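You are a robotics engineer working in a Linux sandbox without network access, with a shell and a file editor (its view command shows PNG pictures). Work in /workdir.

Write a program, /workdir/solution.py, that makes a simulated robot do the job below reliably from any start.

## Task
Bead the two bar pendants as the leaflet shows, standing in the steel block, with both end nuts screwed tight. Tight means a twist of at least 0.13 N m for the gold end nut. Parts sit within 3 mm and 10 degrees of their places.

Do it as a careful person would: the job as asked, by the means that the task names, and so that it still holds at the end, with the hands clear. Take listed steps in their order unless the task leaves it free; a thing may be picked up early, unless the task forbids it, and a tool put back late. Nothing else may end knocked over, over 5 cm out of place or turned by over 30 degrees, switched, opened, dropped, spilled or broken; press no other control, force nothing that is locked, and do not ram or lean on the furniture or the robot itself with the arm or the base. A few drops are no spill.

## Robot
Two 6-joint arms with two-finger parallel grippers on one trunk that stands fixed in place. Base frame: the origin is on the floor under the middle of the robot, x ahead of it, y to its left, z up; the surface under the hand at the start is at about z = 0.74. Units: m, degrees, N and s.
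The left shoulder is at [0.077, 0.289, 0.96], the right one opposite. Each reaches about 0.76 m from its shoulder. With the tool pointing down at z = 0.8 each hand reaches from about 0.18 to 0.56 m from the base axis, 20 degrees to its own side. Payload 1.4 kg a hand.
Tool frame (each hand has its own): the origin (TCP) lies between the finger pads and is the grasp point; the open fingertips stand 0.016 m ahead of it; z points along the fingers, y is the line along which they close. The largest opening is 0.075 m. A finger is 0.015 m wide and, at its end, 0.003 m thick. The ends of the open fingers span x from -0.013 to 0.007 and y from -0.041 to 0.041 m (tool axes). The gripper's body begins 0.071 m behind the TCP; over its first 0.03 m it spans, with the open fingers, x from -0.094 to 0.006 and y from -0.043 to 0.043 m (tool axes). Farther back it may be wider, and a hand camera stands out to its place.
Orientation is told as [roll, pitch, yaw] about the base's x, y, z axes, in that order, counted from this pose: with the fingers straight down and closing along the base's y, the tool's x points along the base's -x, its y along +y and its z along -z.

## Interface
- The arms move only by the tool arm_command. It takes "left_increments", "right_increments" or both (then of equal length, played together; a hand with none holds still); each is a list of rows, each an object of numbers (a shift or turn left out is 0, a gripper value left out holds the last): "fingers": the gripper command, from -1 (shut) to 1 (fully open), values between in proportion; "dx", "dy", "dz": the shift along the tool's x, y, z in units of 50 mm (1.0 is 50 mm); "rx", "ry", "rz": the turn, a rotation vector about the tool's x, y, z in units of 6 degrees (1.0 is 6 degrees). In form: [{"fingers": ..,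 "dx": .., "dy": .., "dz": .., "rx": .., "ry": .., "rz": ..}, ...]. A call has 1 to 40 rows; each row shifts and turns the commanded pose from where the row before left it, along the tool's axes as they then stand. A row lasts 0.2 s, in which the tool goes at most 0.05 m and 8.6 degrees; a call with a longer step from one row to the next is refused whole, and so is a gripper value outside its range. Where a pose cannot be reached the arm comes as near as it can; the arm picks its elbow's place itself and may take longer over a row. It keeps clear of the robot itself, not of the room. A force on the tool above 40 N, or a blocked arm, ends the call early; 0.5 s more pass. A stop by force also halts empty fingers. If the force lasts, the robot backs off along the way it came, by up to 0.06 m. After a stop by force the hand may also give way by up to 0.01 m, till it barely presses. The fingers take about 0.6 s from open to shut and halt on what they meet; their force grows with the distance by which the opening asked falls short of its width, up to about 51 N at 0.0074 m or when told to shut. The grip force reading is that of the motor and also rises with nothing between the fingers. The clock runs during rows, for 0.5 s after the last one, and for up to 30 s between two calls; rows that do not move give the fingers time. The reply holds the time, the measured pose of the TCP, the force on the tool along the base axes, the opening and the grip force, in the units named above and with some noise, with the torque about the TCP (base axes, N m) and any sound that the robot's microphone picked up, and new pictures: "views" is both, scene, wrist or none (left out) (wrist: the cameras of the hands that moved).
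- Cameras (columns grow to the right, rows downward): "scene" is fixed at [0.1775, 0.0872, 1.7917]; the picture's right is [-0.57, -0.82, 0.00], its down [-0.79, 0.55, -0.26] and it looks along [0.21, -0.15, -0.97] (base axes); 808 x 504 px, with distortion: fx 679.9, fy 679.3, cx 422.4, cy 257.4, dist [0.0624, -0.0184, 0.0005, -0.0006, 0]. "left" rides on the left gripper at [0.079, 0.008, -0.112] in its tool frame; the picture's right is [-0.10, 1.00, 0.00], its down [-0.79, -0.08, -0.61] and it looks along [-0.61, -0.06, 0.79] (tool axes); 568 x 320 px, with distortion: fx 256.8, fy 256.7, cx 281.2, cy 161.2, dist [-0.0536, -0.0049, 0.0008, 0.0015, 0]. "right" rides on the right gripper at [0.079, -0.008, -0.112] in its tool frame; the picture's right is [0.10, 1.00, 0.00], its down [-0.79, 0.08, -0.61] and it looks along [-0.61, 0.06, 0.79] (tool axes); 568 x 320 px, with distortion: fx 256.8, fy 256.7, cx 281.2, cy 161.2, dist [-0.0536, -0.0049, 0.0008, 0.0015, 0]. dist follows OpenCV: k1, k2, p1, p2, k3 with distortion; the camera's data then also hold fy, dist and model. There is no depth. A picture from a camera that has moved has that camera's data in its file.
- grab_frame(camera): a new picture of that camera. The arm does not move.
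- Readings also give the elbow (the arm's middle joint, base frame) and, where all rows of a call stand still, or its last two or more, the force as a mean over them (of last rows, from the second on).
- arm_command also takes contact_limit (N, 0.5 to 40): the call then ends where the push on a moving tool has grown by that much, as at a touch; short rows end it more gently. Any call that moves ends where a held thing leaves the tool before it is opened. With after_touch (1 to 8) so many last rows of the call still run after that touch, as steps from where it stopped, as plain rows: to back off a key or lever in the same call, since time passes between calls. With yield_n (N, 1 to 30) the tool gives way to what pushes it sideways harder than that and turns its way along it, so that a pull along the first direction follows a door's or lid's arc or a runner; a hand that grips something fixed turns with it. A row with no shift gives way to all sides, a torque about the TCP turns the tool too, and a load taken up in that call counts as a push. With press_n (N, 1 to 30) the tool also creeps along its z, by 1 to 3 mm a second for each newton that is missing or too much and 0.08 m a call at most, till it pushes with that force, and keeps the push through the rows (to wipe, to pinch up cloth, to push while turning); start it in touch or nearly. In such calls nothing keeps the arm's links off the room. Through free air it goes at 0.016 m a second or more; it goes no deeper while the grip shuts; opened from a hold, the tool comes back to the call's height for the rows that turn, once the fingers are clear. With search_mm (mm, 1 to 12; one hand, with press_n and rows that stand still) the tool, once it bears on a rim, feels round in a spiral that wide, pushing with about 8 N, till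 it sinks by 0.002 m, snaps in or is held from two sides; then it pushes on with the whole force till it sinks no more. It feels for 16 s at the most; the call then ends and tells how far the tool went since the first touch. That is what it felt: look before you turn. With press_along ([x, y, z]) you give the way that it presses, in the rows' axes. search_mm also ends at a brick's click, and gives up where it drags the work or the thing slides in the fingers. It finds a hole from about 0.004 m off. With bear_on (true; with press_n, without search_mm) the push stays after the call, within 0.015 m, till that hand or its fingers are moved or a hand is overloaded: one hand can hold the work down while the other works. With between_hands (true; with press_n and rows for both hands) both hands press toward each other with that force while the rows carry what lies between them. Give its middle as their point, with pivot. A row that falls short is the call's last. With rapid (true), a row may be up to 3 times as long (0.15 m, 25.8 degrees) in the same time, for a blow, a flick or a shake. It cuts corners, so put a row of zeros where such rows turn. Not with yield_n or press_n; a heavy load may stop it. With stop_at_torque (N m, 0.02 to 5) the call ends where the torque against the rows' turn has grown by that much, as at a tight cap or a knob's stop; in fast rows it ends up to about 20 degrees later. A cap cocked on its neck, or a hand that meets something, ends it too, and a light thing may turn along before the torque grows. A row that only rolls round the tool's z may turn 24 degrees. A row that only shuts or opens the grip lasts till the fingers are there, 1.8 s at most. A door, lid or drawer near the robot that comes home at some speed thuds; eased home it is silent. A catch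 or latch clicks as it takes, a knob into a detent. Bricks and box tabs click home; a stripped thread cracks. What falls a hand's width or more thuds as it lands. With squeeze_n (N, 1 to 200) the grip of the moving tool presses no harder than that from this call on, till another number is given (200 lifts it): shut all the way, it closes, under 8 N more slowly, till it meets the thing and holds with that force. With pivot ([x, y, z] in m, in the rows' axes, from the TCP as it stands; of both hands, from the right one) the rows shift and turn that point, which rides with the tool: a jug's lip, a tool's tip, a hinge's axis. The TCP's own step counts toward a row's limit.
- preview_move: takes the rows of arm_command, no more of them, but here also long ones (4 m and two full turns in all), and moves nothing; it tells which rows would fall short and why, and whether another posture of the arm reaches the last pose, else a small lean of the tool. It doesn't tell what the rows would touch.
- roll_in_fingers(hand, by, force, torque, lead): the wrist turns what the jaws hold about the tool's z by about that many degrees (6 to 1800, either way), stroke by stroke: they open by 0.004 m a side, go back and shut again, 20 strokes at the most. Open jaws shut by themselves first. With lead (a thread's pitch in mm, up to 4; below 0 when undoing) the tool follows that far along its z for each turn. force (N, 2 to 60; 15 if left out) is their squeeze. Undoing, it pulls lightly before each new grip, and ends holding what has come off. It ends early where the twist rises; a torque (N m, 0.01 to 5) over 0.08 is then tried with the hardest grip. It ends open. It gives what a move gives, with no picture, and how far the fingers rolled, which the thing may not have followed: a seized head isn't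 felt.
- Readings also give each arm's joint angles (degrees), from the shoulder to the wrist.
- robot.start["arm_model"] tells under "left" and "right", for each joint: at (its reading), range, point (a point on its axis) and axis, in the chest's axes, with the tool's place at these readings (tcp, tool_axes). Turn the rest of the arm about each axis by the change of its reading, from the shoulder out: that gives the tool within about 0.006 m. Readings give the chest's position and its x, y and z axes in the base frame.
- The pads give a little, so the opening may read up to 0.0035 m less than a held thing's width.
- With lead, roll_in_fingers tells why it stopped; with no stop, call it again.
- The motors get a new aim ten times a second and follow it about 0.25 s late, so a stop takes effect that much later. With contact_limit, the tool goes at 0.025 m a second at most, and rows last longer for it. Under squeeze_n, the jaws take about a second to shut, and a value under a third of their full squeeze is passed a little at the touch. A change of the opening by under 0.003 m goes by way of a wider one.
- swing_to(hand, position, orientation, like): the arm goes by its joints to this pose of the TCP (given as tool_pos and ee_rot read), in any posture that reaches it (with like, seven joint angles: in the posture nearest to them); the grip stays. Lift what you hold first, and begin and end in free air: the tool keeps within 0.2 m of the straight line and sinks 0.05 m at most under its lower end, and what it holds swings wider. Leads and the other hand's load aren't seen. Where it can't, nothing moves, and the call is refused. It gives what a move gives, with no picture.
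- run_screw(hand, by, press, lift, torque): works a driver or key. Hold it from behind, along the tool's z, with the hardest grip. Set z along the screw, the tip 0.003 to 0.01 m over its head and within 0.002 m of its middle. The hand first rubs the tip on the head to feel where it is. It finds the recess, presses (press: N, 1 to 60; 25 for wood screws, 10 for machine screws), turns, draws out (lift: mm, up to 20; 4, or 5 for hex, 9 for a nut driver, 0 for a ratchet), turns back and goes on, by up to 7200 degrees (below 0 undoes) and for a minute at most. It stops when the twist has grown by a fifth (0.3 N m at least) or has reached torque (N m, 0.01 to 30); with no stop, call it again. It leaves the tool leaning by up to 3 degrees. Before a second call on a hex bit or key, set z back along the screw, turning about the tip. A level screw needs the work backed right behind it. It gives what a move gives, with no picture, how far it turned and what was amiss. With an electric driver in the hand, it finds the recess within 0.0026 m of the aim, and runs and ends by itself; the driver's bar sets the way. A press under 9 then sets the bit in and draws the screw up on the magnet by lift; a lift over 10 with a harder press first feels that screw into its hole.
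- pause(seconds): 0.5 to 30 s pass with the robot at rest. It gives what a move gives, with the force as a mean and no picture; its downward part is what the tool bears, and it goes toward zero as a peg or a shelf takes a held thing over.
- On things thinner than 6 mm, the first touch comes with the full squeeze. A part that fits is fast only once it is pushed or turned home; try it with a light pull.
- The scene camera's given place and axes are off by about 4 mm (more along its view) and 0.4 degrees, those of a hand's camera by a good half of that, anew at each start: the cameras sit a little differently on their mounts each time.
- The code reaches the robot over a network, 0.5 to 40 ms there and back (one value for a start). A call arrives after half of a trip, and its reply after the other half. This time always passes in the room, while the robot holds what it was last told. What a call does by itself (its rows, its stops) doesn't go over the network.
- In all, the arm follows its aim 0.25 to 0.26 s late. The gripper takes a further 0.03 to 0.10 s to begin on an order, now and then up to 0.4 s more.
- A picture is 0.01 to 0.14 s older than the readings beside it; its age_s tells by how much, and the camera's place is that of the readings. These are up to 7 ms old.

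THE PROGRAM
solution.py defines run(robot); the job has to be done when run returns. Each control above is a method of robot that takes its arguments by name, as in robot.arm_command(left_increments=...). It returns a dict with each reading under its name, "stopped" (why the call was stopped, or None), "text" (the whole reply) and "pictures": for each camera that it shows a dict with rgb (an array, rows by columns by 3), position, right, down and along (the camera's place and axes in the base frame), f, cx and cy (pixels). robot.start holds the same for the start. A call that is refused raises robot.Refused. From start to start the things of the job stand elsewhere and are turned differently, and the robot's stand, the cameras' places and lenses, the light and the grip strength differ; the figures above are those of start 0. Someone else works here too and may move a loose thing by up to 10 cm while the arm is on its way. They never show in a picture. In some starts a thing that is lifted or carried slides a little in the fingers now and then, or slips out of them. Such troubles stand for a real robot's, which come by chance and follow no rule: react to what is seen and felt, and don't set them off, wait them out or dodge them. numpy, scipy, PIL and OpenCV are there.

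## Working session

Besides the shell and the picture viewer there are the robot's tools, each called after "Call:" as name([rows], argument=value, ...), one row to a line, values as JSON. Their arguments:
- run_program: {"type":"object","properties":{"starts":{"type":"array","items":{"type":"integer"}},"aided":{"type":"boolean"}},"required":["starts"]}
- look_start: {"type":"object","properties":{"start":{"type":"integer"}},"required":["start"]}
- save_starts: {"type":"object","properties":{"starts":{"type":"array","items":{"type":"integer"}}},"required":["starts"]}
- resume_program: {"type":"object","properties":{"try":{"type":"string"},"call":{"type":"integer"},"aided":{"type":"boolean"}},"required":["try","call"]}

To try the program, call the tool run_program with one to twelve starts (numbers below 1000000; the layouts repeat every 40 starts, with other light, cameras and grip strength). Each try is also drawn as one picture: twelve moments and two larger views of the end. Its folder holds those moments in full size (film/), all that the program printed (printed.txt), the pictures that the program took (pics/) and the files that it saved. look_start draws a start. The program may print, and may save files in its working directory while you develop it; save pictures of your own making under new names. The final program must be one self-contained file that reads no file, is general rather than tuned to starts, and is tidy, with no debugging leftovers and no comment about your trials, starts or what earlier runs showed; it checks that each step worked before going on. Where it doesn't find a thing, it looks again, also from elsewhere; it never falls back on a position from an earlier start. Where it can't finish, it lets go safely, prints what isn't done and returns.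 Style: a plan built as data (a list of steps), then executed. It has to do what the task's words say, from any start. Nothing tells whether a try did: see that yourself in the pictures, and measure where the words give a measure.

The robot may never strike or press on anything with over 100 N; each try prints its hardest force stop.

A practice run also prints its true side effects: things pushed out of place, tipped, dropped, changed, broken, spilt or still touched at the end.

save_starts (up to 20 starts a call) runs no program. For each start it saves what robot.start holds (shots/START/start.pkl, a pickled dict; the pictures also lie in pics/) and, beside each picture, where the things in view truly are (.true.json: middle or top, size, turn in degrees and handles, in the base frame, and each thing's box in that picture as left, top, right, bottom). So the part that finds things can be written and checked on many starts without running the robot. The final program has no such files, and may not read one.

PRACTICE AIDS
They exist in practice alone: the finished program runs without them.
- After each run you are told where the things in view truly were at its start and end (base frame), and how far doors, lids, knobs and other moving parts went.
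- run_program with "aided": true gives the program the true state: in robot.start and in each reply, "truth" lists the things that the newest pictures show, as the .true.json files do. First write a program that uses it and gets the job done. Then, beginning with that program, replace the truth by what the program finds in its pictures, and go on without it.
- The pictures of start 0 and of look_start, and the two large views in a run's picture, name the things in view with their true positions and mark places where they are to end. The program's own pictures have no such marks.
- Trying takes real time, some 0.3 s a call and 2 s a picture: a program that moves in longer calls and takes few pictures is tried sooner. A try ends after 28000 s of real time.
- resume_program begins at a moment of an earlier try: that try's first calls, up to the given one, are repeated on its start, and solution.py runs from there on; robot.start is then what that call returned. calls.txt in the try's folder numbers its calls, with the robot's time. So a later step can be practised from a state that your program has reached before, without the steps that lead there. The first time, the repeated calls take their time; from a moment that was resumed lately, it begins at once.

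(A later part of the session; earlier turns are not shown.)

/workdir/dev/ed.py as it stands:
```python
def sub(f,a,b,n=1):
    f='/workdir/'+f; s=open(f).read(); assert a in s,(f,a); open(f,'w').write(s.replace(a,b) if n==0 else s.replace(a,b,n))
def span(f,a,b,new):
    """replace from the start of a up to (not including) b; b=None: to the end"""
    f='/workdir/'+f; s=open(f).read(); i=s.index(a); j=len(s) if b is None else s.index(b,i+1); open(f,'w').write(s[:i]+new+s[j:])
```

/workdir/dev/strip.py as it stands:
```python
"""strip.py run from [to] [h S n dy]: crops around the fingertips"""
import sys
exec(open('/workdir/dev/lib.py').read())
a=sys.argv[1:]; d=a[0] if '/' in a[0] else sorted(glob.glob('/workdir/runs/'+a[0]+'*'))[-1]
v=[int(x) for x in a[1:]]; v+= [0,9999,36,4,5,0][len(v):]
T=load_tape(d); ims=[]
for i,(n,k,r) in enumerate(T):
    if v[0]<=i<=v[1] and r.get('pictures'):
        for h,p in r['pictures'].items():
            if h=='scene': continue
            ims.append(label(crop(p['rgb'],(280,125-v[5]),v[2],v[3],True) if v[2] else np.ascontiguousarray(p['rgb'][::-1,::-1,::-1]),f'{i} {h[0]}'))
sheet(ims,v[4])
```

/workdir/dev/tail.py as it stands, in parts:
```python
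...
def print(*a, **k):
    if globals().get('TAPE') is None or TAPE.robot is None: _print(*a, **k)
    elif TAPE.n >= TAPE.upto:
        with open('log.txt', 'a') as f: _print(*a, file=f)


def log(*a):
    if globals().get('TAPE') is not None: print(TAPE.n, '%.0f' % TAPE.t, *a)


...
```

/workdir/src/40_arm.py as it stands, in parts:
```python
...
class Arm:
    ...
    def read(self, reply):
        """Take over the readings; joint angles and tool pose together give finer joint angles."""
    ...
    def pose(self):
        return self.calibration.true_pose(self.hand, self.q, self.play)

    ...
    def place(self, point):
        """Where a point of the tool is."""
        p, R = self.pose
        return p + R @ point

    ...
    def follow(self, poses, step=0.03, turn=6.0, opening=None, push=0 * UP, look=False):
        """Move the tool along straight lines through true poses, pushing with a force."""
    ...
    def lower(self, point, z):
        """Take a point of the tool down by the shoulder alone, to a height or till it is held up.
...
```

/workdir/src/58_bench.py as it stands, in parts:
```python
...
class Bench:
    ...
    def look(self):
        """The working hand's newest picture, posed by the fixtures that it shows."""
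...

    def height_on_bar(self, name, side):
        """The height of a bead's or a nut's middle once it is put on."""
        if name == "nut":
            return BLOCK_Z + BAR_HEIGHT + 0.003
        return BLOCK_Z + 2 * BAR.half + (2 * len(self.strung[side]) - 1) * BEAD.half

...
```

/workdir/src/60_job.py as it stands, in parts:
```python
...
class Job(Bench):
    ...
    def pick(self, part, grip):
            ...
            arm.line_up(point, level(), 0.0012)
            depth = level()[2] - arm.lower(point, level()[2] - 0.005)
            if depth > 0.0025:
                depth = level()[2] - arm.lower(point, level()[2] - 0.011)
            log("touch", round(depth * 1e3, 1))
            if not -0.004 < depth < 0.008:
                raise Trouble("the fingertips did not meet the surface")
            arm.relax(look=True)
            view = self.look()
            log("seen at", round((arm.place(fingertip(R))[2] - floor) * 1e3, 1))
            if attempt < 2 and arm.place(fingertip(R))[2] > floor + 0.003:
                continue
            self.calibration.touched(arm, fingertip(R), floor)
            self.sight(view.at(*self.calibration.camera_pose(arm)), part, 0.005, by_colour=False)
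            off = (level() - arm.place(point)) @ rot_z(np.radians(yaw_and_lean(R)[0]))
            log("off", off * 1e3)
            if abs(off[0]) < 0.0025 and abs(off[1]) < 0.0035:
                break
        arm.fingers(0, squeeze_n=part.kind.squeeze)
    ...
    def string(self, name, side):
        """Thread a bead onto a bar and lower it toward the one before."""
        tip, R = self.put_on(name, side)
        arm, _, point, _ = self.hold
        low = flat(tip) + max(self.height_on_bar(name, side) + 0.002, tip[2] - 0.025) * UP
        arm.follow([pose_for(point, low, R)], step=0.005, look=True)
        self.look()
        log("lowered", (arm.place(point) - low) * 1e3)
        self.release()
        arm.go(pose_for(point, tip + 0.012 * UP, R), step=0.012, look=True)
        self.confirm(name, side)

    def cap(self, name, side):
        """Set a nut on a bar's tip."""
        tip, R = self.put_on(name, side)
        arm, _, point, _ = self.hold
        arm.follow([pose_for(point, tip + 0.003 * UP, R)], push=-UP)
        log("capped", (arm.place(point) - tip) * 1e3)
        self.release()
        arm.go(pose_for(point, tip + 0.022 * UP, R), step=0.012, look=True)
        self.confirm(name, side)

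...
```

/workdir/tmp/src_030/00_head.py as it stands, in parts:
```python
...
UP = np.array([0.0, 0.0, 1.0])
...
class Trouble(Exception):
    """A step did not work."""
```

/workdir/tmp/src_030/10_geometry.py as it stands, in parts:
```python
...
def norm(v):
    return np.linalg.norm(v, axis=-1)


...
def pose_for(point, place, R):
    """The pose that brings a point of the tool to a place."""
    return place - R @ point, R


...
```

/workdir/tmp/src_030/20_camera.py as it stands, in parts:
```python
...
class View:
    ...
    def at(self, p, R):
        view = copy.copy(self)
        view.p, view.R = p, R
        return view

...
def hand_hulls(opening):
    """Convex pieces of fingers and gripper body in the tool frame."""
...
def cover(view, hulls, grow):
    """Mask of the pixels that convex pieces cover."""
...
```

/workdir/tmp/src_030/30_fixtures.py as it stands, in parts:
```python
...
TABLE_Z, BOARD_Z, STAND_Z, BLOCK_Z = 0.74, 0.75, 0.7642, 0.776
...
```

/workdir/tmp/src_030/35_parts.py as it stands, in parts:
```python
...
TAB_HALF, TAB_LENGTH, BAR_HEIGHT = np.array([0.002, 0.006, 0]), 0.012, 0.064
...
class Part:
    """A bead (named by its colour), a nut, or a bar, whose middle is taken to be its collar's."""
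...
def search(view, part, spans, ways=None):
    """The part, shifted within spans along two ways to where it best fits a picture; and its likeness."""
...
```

```bash
cd /workdir; for d in runs/029_* runs/030_*; do awk '/=====/{s=$4} s=="cap" && (/ again /||/capped/||/    down /){gsub(/[][]/," "); printf "%s %s; ", $3, $6}' $d/log.txt; echo; done | cut -c1-120 | paste - - ; grep -A8 "inspected blue 4 .* 129" runs/030_start187/log.txt | cut -c1-150 | grep -E "insp|grip";  grep -A8 "inspected blue 3 .* 129" runs/029_start167/log.txt | cut -c1-150 | grep -E "insp|grip"; grep -h " lower " runs/031_*/log.txt | awk '{print $1}' | wc -l; python3 dev/downs.py 031 | cut -c1-200
```

```text
down -4.45; capped 1.98; down -4.84; capped 3.16; 	down -4.57; capped 3.32; down -4.85; capped 3.27; 
down -4.09; capped 3.92; down -4.9; capped 2.98; 	down -5.42; capped 2.9; down -4.78; capped 3.46; 
down -3.87; capped 2.89; down -4.54; capped 3.29; 	down -4.76; capped 3.31; down -4.8; capped 3.03; 
	down -5.3; capped 2.35; 
down -5.11; capped 3.17; down -4.73; capped 3.32; 	down -4.73; capped 3.01; down -4.58; capped 3.47; 
down -4.72; capped 3.2; down -4.88; capped 2.94; 	down -4.53; capped 2.66; down -4.86; capped 3.33; 
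	
down -4.45; capped 3.77; down -4.53; capped 3.98; 	down -4.97; capped 3.32; down -4.88; capped 2.99; 
down -5.16; capped 2.57; down -3.96; capped 2.94; 	down -3.72; capped 0.85; down -3.5; again -3.97; capped 4.06; 
down -4.9; capped 2.84; down -4.97; capped 3.36; 	down -5.59; capped 2.87; down -3.03; again -5.8; capped 2.96; 
down -4.66; capped 3.; down -4.94; capped 2.97; 	down -4.21; capped 3.34; down -4.44; capped 3.07; 
down -4.43; capped 3.93; down -4.83; capped 3.13; 	down -2.64; again -5.87; capped 2.82; down -4.26; capped 3.6; 
118 258 inspected blue 4 2.24 2.59 129 [ 0.67 -0.39 -0.63]
118 258 grip blue [224.97 188.89 748.43] right [-30.  -0.] [-0.    0.    9.07] False
248 483 inspected blue 3 2.03 2.54 129 [ 0.39  0.67 -0.63]
248 483 grip blue [231.05  99.23 748.43] left [60. -0.] [-0.    0.    9.07] False
182
176 rerL7.0 grrR6.9 whrL6.8 blrR6.7
182 relL5.2 grlR6.0 whlL8.6 bllR5.4 bllL7.1 yelR6.5 whlL8.3 blrR5.0
197 relL4.9 grrR6.9 whrL5.5 bllR9.1 bllL9.8 /5.8 yerR5.9 whrL6.0 bllR8.3
213
```

```bash
cd /workdir; cat > tmp/ed1.py <<'E'
exec(open('/workdir/dev/ed.py').read())
sub('src/60_job.py','''        self.look()
        log("lowered", (arm.place(point) - low) * 1e3)
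''','''        log("lowered", (arm.place(point) - low) * 1e3)
        if self.beside_rod(self.look()):
            raise Trouble(f"the {name} bead went down beside the bar")
''')
sub('src/60_job.py','''        arm.follow([pose_for(point, tip + 0.003 * UP, R)], push=-UP)
''','''        if arm.lower(point, tip[2] - 0.003) < tip[2] - 0.0005:
            raise Trouble("the nut went down beside the bar")
        arm.follow([pose_for(point, tip + 0.003 * UP, R)], push=-UP)
''')
sub('src/58_bench.py','''    def height_on_bar(''','''    def beside_rod(self, view):
        """Whether a picture shows a bar's tip off the axis of the bead that is held below it."""
        arm, _, point, axis = self.hold
        middle = arm.place(point)
        tip = Part("tip", middle + (BLOCK_Z + BAR_HEIGHT - middle[2]) * arm.pose[1] @ axis)
        view.hidden = cover(view.at(*arm.mount), hand_hulls(arm.opening), 1)
        (seen, score), (_, on_axis) = (search(view, tip, spans) for spans in ((0.008, 0.005), (0.001, 0.001)))
        log("through", (seen.centre - tip.centre) * 1e3, round(score, 2), round(on_axis, 2))
        return norm(seen.centre - tip.centre) > 0.0035 and score > on_axis + 0.08

    def height_on_bar(''')
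E
python3 tmp/ed1.py; cat > tmp/h.py <<'E'
import glob,re,numpy as np
P=[];A=[]
for f in sorted(glob.glob('/workdir/runs/029*/log.txt')+glob.glob('/workdir/runs/03*/log.txt')):
    step=''
    for l in open(f):
        if '=====' in l: step=l.split('=====')[1].split()
        if re.match(r'\d+ \d+ bar \[',l):
            s,w=[np.array(x.split(),float) for x in re.findall(r'\[(.*?)\]',l)]; e=round(w@s/(w.sum()+.03),2)
            if step[:3]==['seat','bar','left']: P.append(e)
            else: A.append(e)
print(sorted(map(float,P))); print(sorted(map(float,A)))
E
python3 tmp/h.py; python3 dev/strip.py 030_start180 50 70 0 0 3; ls -la tmp/a.png
```

```text
[0.21, 0.23, 0.23, 0.24, 0.24, 0.24, 0.25, 0.25, 0.26, 0.26, 0.27, 0.27, 0.27, 0.27, 0.27, 0.27, 0.28, 0.28, 0.28, 0.28, 0.28, 0.28, 0.28, 0.28, 0.29, 0.29, 0.29, 0.29, 0.29, 0.3, 0.3, 0.3, 0.3, 0.3, 0.3, 0.3, 0.3, 0.3, 0.31, 0.31, 0.31, 0.31, 0.32, 0.32, 0.32, 0.32, 0.32, 0.32, 0.33, 0.33, 0.33, 0.33, 0.33, 0.33, 0.34, 0.36]
[0.15, 0.15, 0.15, 0.15, 0.15, 0.16, 0.16, 0.16, 0.16, 0.16, 0.16, 0.16, 0.16, 0.16, 0.16, 0.17, 0.17, 0.17, 0.17, 0.17, 0.17, 0.17, 0.17, 0.18, 0.18, 0.18, 0.18, 0.18, 0.19, 0.19, 0.19, 0.19, 0.19, 0.19, 0.19, 0.19, 0.19, 0.19, 0.19, 0.19, 0.19, 0.19, 0.19, 0.19, 0.19, 0.19, 0.19, 0.19, 0.19, 0.19, 0.2, 0.2, 0.2, 0.2, 0.2, 0.2, 0.2, 0.2, 0.2, 0.2, 0.2, 0.2, 0.2, 0.2, 0.2, 0.2, 0.2, 0.2, 0.2, 0.2, 0.2, 0.2, 0.2, 0.21, 0.21, 0.21, 0.21, 0.21, 0.21, 0.21, 0.21, 0.21, 0.21, 0.21, 0.21, 0.21, 0.22, 0.22]
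-rw-r--r-- 1 agent agent 2219963 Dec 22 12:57 tmp/a.png
```

View /workdir/tmp/a.png

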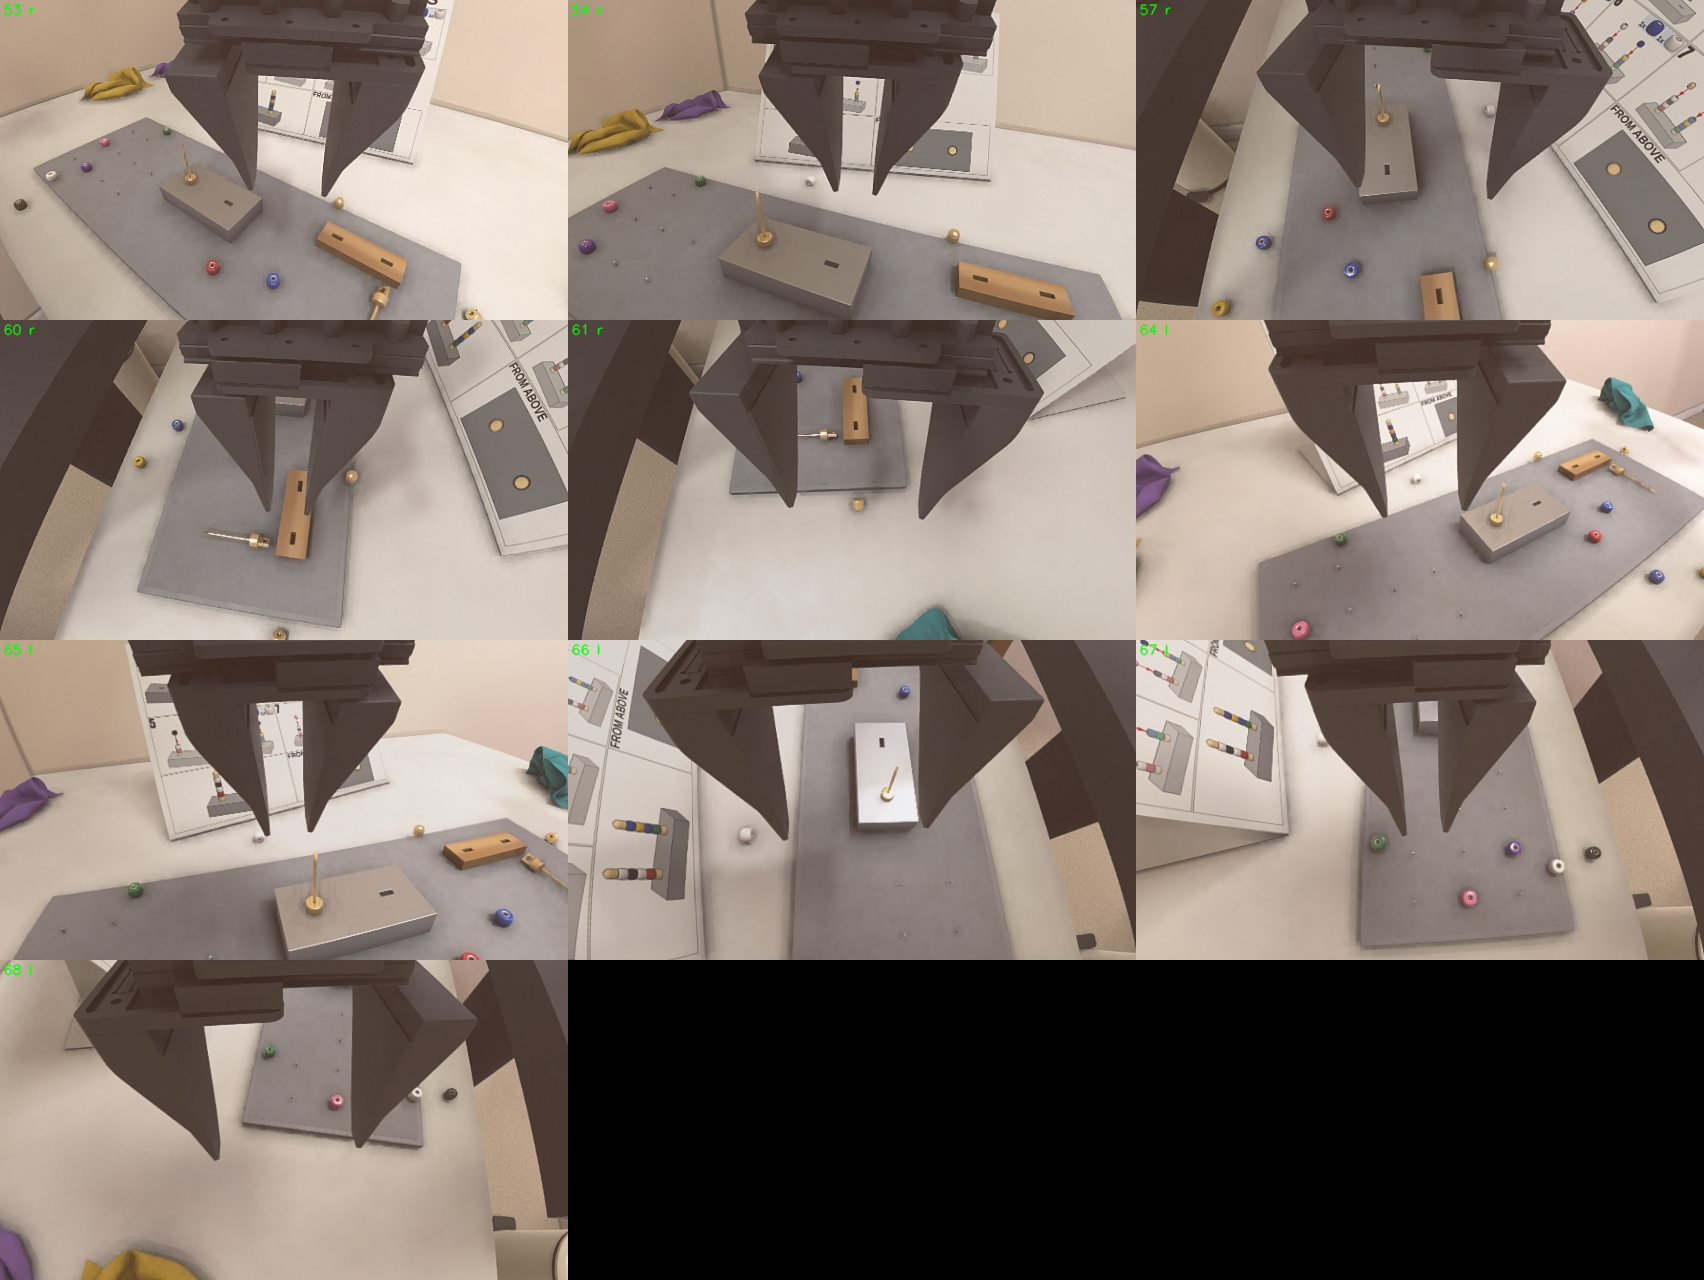

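```bash
cd /workdir && wc -l src/* && cat src/00_head.py src/10_geometry.py src/20_camera.py
```

```text
    17 src/00_head.py
   137 src/10_geometry.py
   190 src/20_camera.py
   200 src/30_fixtures.py
   171 src/35_parts.py
   119 src/37_survey.py
   432 src/40_arm.py
    97 src/50_space.py
   181 src/55_choices.py
   253 src/58_bench.py
   268 src/60_job.py
    45 src/90_plan.py
  2110 total
"""Bead two bar pendants, standing in the steel block, and screw their end nuts tight."""
import copy
from collections import Counter, namedtuple
from contextlib import suppress
from itertools import cycle, dropwhile, product

import cv2
import numpy as np
from scipy.optimize import linear_sum_assignment
from scipy.spatial.transform import Rotation

UP = np.array([0.0, 0.0, 1.0])
HANDS = ("left", "right")


class Trouble(Exception):
    """A step did not work."""
# ---------------------------------------------------------------- geometry

DOWN = np.diag([-1.0, 1.0, -1.0])


def rot_x(a):
    c, s = np.cos(a), np.sin(a)
    return np.array([[1, 0, 0], [0, c, -s], [0, s, c]])


def rot_y(a):
    c, s = np.cos(a), np.sin(a)
    return np.array([[c, 0, s], [0, 1, 0], [-s, 0, c]])


def rot_z(a):
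    c, s = np.cos(a), np.sin(a)
    return np.array([[c, -s, 0], [s, c, 0], [0, 0, 1]])


def rot(vector):
    return cv2.Rodrigues(np.array(vector, float))[0]


def rot_vector(matrix):
    return Rotation.from_matrix(matrix).as_rotvec()


def norm(v):
    return np.linalg.norm(v, axis=-1)


def unit(v):
    return np.asarray(v) / np.maximum(norm(v), 1e-12)[..., None]


def flat(v):
    return np.asarray(v) * [1, 1, 0]


def angle_between(a, b):
    return np.degrees(np.arccos(np.clip(unit(a) @ unit(b), -1, 1)))


def turn_between(a, b):
    """The least rotation that takes direction a to direction b."""
    return rot(unit(np.cross(a, b)) * np.radians(angle_between(a, b)))


def attitude(yaw, lean):
    """Tool axes with the camera facing along yaw and the fingers leaning that way (degrees)."""
    return rot_z(np.radians(yaw)) @ rot_y(-np.radians(lean)) @ DOWN


def yaw_and_lean(R):
    yaw = np.arctan2(-R[0, 1], R[1, 1])
    return np.degrees(yaw), np.degrees(np.arctan2(-R[2, 0], -R[2, 2]))


def pose_for(point, place, R):
    """The pose that brings a point of the tool to a place."""
    return place - R @ point, R


def box_distance(beyond):
    """Distance from a box, given how far a point is beyond it along each axis."""
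    return norm(np.maximum(beyond, 0)) + np.minimum(beyond.max(-1), 0)


def between(a, b, t):
    """The pose a fraction t of the way from pose a to pose b."""
    return a[0] + t * (b[0] - a[0]), rot(t * rot_vector(b[1] @ a[1].T)) @ a[1]


# ---------------------------------------------------------------- kinematics

BASE = {"left": np.array([0.06, 0.3, 0.96]), "right": np.array([0.06, -0.3, 0.96])}
SHOULDER = np.array([0.02, 0, 0])
UPPER_ARM = np.array([0, 0, 0.264])
FOREARM = np.array([0.245, 0, 0.06])
WRIST = np.array([0, 0, -0.074])
WRIST_TO_TCP = np.array([0.044, 0, 0.1663])
JOINT_SIGNS = {"left": np.array([-1, 1, 1, 1, 1, 1]), "right": np.array([1, 1, 1, 1, -1, -1])}
JOINT_ZEROS = np.array([0, 0, 90, 90, 90, 0])
JOINT_LOW = np.radians([-140, -88, -70, -178, -88, -118])
JOINT_HIGH = np.radians([140, 118, 85, -2, 88, 118])


def chain(hand, q):
    """Places of shoulder, elbow, forearm's end, wrist and TCP; the wrist's and the tool's axes."""
    turn = rot_z(q[0])
    shoulder = BASE[hand] + turn @ SHOULDER
    elbow = shoulder + turn @ rot_y(q[1]) @ UPPER_ARM
    fore = elbow + turn @ rot_y(q[1] + q[2]) @ FOREARM
    wrist_axes = turn @ rot_y(q[1] + q[2] + q[3])
    wrist = fore + wrist_axes @ WRIST
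    axes = wrist_axes @ rot_x(q[4]) @ rot_z(q[5]) @ DOWN
    return np.array([shoulder, elbow, fore, wrist, wrist + axes @ WRIST_TO_TCP]), wrist_axes, axes


def forward(hand, q):
    points, _, axes = chain(hand, q)
    return points[4], axes


def inverse(hand, pose):
    """Joint angles for a pose; out of reach, the elbow comes out straight, beyond its limit."""
    wrist = pose[0] - pose[1] @ WRIST_TO_TCP - BASE[hand]
    turn = np.arctan2(wrist[1], wrist[0])
    m = rot_z(-turn) @ pose[1] @ DOWN
    pitch = np.arctan2(m[0, 2], m[2, 2])
    end = rot_z(-turn) @ wrist - rot_y(pitch) @ WRIST - SHOULDER
    a, b = norm(UPPER_ARM), norm(FOREARM)
    bend = np.arccos(np.clip((end @ end - a * a - b * b) / (2 * a * b), -1, 1))
    lift = np.arctan2(end[0], end[2]) - np.arctan2(b * np.sin(bend), a + b * np.cos(bend))
    elbow = bend - np.arctan2(FOREARM[0], FOREARM[2])
    return np.array([turn, lift, elbow, pitch - lift - elbow,
                     np.arcsin(np.clip(-m[1, 2], -1, 1)), np.arctan2(m[1, 0], m[1, 1])])


def jacobian(hand, q):
    """Shift and turn of the tool for each joint."""
    points, wrist_axes, axes = chain(hand, q)
    side = wrist_axes[:, 1]
    spins = np.array([UP, side, side, side, wrist_axes[:, 0], -axes[:, 2]])
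    pivots = np.array([BASE[hand], *points[:4], points[3]])
    return np.vstack([np.cross(spins, points[4] - pivots).T, spins.T])


def gravity_load(hand, q):
    """Rough torque of the arm's own weight on joints 2 to 5 (N m)."""
    points, wrist_axes, axes = chain(hand, q)
    centres = np.vstack([(points[:3] + points[1:4]) / 2, points[3] + 0.07 * axes[:, 2]])
    weights = np.array([12.0, 10.0, 8.0, 8.0])
    levers = [weights[i:] @ (centres[i:] - points[i]) for i in range(4)]
    spins = [wrist_axes[:, 1]] * 3 + [wrist_axes[:, 0]]
    return np.array([v[0] * s[1] - v[1] * s[0] for v, s in zip(levers, spins)])
# ---------------------------------------------------------------- pictures

def line_field(logs):
    """The direction of edges, at twice its angle, of about unit length along their crests."""
    image = cv2.GaussianBlur(2 * logs - logs.mean(2, keepdims=True), (0, 0), 0.7)
    gx, gy = (cv2.Sobel(image, cv2.CV_32F, *order) / 8 for order in ((1, 0), (0, 1)))
    xx, yy, xy = (gx * gx).mean(2), (gy * gy).mean(2), (gx * gy).mean(2)
    crest = cv2.dilate(xx + yy, np.ones((3, 3)))
    return np.dstack([yy - xx, -2 * xy]) / (crest + 0.01 ** 2)[..., None]


class View:
    """A picture with its camera's lens and pose."""

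    def __init__(self, picture):
        self.rgb = picture["rgb"]
        self.light = ((self.rgb / 140.0) ** 1.3 / 1.3).astype(np.float32)
        self.p = np.array(picture["position"], float)
        u, _, v = np.linalg.svd(np.array([picture["right"], picture["down"], picture["along"]]).T)
        self.R = u @ v
        self.f = np.array([picture["f"], picture.get("fy", picture["f"])])
        self.c = np.array([picture["cx"], picture["cy"]])
        self.dist = np.array(picture.get("dist", np.zeros(5)), float)
        self.hidden = np.zeros(self.rgb.shape[:2], bool)
        self.logs = np.log(self.rgb.astype(np.float32) + 15)
        self.lines = line_field(self.logs)
        round_patch = cv2.getStructuringElement(cv2.MORPH_ELLIPSE, (5, 5))
        self.matt = np.minimum(self.logs, cv2.morphologyEx(self.logs, cv2.MORPH_OPEN, round_patch) + 0.2)
        self.grey = None

    def at(self, p, R):
        view = copy.copy(self)
        view.p, view.R = p, R
        return view

    def nudged(self, d):
        return self.at(self.p + d[:3], rot(d[3:6]) @ self.R)

    def pixels(self, local):
        z = np.maximum(local[..., 2], 1e-3)
        x, y = np.clip(local[..., 0] / z, -1.7, 1.7), np.clip(local[..., 1] / z, -1.2, 1.2)
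        k, r = self.dist, x * x + y * y
        g = 1 + k[0] * r + k[1] * r * r
        return np.stack([x * g + 2 * k[2] * x * y + k[3] * (r + 2 * x * x),
                         y * g + k[2] * (r + 2 * y * y) + 2 * k[3] * x * y], -1) * self.f + self.c

    def project(self, points):
        return self.pixels((points - self.p) @ self.R)

    def depth(self, points):
        return (points - self.p) @ self.R[:, 2]

    def rays(self, uv):
        uv = np.asarray(uv, float)
        lens = np.array([[self.f[0], 0, self.c[0]], [0, self.f[1], self.c[1]], [0, 0, 1]])
        xy = cv2.undistortPoints(uv.reshape(-1, 1, 2), lens, self.dist).reshape(uv.shape)
        return unit(np.concatenate([xy, np.ones_like(xy[..., :1])], -1)) @ self.R.T

    def on_level(self, uv, z):
        rays = self.rays(uv)
        return self.p + rays * ((z - self.p[2]) / np.minimum(rays[..., 2], -1e-3))[..., None]

    def shows(self, points, margin=4):
        """Whether points lie in the picture and are not behind the hand."""
        uv = self.project(points)
        size = np.array(self.hidden.shape[::-1])
        inside = ((uv > margin) & (uv < size - 1 - margin)).all(-1) & (self.depth(points) > 0.03)
        at = np.clip(uv, 0, size - 1).round().astype(int)
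        return inside & ~self.hidden[at[..., 1], at[..., 0]]


def sample(image, uv):
    """Bilinear values of an image at pixel places of any shape."""
    places = uv.reshape(-1, 2).astype(np.float32)
    n = len(places)
    padded = np.vstack([places, np.zeros((1000 - n % 1000, 2), np.float32)])
    values = cv2.remap(image, padded.reshape(-1, 1000, 2), None, cv2.INTER_LINEAR,
                       borderMode=cv2.BORDER_REPLICATE)
    values = values.reshape(len(padded), -1)
    return values[:n].reshape(*uv.shape[:-1], values.shape[1])


def find_edges(image, uv, along, rise, reach):
    """For each expected edge point: the edge found across it, the normal and a weight.

    rise is 1 where the picture must get brighter along the normal, -1 where darker, else 0.
    """
    normal = along[:, ::-1] * [-1, 1]
    steps = np.arange(-reach - 1.5, reach + 1.6, 0.5)
    line = uv[:, None] + steps[:, None] * normal[:, None]
    profile = sum(sample(image, line + side * along[:, None]) for side in (-1.2, 0, 1.2)) / 3
    slope = profile[:, 4:] + profile[:, 3:-1] - profile[:, 1:-3] - profile[:, :-4]
    steps = steps[2:-2]
    strength = np.sqrt(slope.mean(2) ** 2 + 4 * slope.var(2)) / 3
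    middle = strength[:, 1:-1]
    score = ((middle >= strength[:, 2:]) & (middle > strength[:, :-2])) * np.sqrt(middle)
    score = score * np.exp(-(steps[1:-1] / reach) ** 2) * (rise * slope[:, 1:-1].sum(2).T >= 0).T
    best, rows = score.argmax(1) + 1, np.arange(len(uv))
    a, b, c = (strength[rows, best + i] for i in (-1, 0, 1))
    offset = steps[best] + np.clip(0.25 * (a - c) / np.minimum(a - 2 * b + c, -1e-6), -0.5, 0.5)
    contrast = b / (profile.mean((1, 2)) + 0.1) * (score.max(1) > 0)
    return uv + offset[:, None] * normal, normal, np.clip((contrast - 0.008) / 0.03, 0, 1)


def fit_edges(image, outline, prior, reaches, bias=0.15):
    """Fit a model's parameters, as changes from their expected values, to a picture's edges.

    outline(d) picks the edge points seen at parameters d; it returns a function that gives their
    pixels for any parameters, their directions in the picture, their rise, and the edge that each
    is on. Returns the parameters, the picture's information on them, and which points fit.
    """
    d, held = np.zeros(len(prior)), np.linalg.inv(prior)
    for reach in reaches:
        pixels, along, rise, edge = outline(d)
        if len(edge) < 4:
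            return d, np.zeros_like(prior), np.zeros(len(edge), bool)
        uv = pixels(d)
        found, normal, trust = find_edges(image, uv, along, rise, reach)
        slopes = np.stack([((pixels(d + 1e-5 * e) - uv) * normal).sum(1) / 1e-5
                           for e in np.eye(len(d))], 1)
        miss = ((uv - found) * normal).sum(1) - slopes @ d
        for narrowing in (2.5, 3.5, 5, 7):
            scale = max(0.45, reach / narrowing)
            weight = trust / (1 + ((miss + slopes @ d) / scale) ** 2) ** 2 / 0.4 ** 2
            weight /= 1 + 0.5 * bias ** 2 * np.bincount(edge, weight)[edge]
            information = slopes.T @ (weight[:, None] * slopes)
            d = -np.linalg.solve(information + held, slopes.T @ (weight * miss))
    return d, information, (abs(miss + slopes @ d) < 0.8) & (trust > 0.2)


# ---------------------------------------------------------------- the hand in its own camera

FINGER_OUTER = np.array([[6.6, 3.22, 13], [6.6, 4.49, 6], [6.55, 5.55, 0], [6.56, 6.96, -8],
                         [6.7, 7.67, -12], [6.8, 9.18, -16], [6.8, 14.2, -28],
                         [6.76, 20.06, -42]]) / 1000
FINGER_INNER = np.array([[-49.2, 2.22, -34], [-37, 1.46, -20], [-22.4, 0.45, -4],
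                         [-15.24, 0.08, 4], [-9.8, 0.12, 10]]) / 1000
FINGER_END = np.array([[6.17, 1.0, 15.96], [6.17, 1.6, 15.96]]) / 1000
FINGER_SECTIONS = [(16, -6, 2.6), (-12, -30, 7.7), (-50, -68, 23), (-80, -90, 25)]
MAX_OPENING = 0.0755


def nominal_mount(hand):
    """The camera's pose in the tool frame."""
    s = 1 if hand == "left" else -1
    along = unit([-0.6088, -0.0595 * s, 0.7911])
    down = unit(np.cross(along, [-0.0973 * s, 0.9952, 0]))
    return np.array([0.0796, 0.0078 * s, -0.1122]), np.array([np.cross(down, along), down, along]).T


def hand_hulls(opening):
    """Convex pieces of fingers and gripper body in the tool frame."""
    hulls = [np.array([[x, y, z] for x in (0.007, -0.094) for y in (-0.045, 0.045)
                       for z in (-0.066, -0.105)])]
    for side in (-1, 1):
        rings = [[[x / 1000, side * (opening / 2 + y / 1000), z / 1000]
                  for x in (6.7, far) for y in (0, thick)] for z, far, thick in FINGER_SECTIONS]
        hulls += [np.array(a + b) for a, b in zip(rings, rings[1:])]
    return hulls


def cover(view, hulls, grow):
    """Mask of the pixels that convex pieces cover."""
    mask = np.zeros(view.rgb.shape[:2], np.uint8)
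    for hull in hulls:
        corners = cv2.convexHull((view.project(hull) * 8).round().astype(np.int32))
        cv2.fillConvexPoly(mask, corners, 1, shift=3)
    return cv2.dilate(mask, cv2.getStructuringElement(cv2.MORPH_ELLIPSE, (2 * grow + 1,) * 2)) > 0


def fit_mount(view, opening, prior, reaches):
    """Correct a view, posed in the tool frame, by the outline of the empty fingers."""
    points, ahead, edges = [], [], []
    for side in (-1, 1):
        for line, count in ((FINGER_OUTER, 36), (FINGER_INNER, 24), (FINGER_END, 3)):
            line = (line + [0, opening / 2, 0]) * [1, side, 1]
            run = np.r_[0, np.cumsum(norm(np.diff(line, axis=0)))]
            along = np.array([np.interp(np.linspace(0, run[-1], count), run, c) for c in line.T]).T
            points.append(along)
            ahead.append(along + 1e-4 * unit(np.gradient(along, axis=0)))
            edges.append(np.full(count, len(edges)))
    points, ahead, edges = np.vstack(points), np.vstack(ahead), np.hstack(edges)

    def pixels(d):
        return view.nudged(d).project(points)

    def outline(d):
        return pixels, unit(view.nudged(d).project(ahead) - pixels(d)), 0, edges

    return fit_edges(view.light, outline, prior, reaches)
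```

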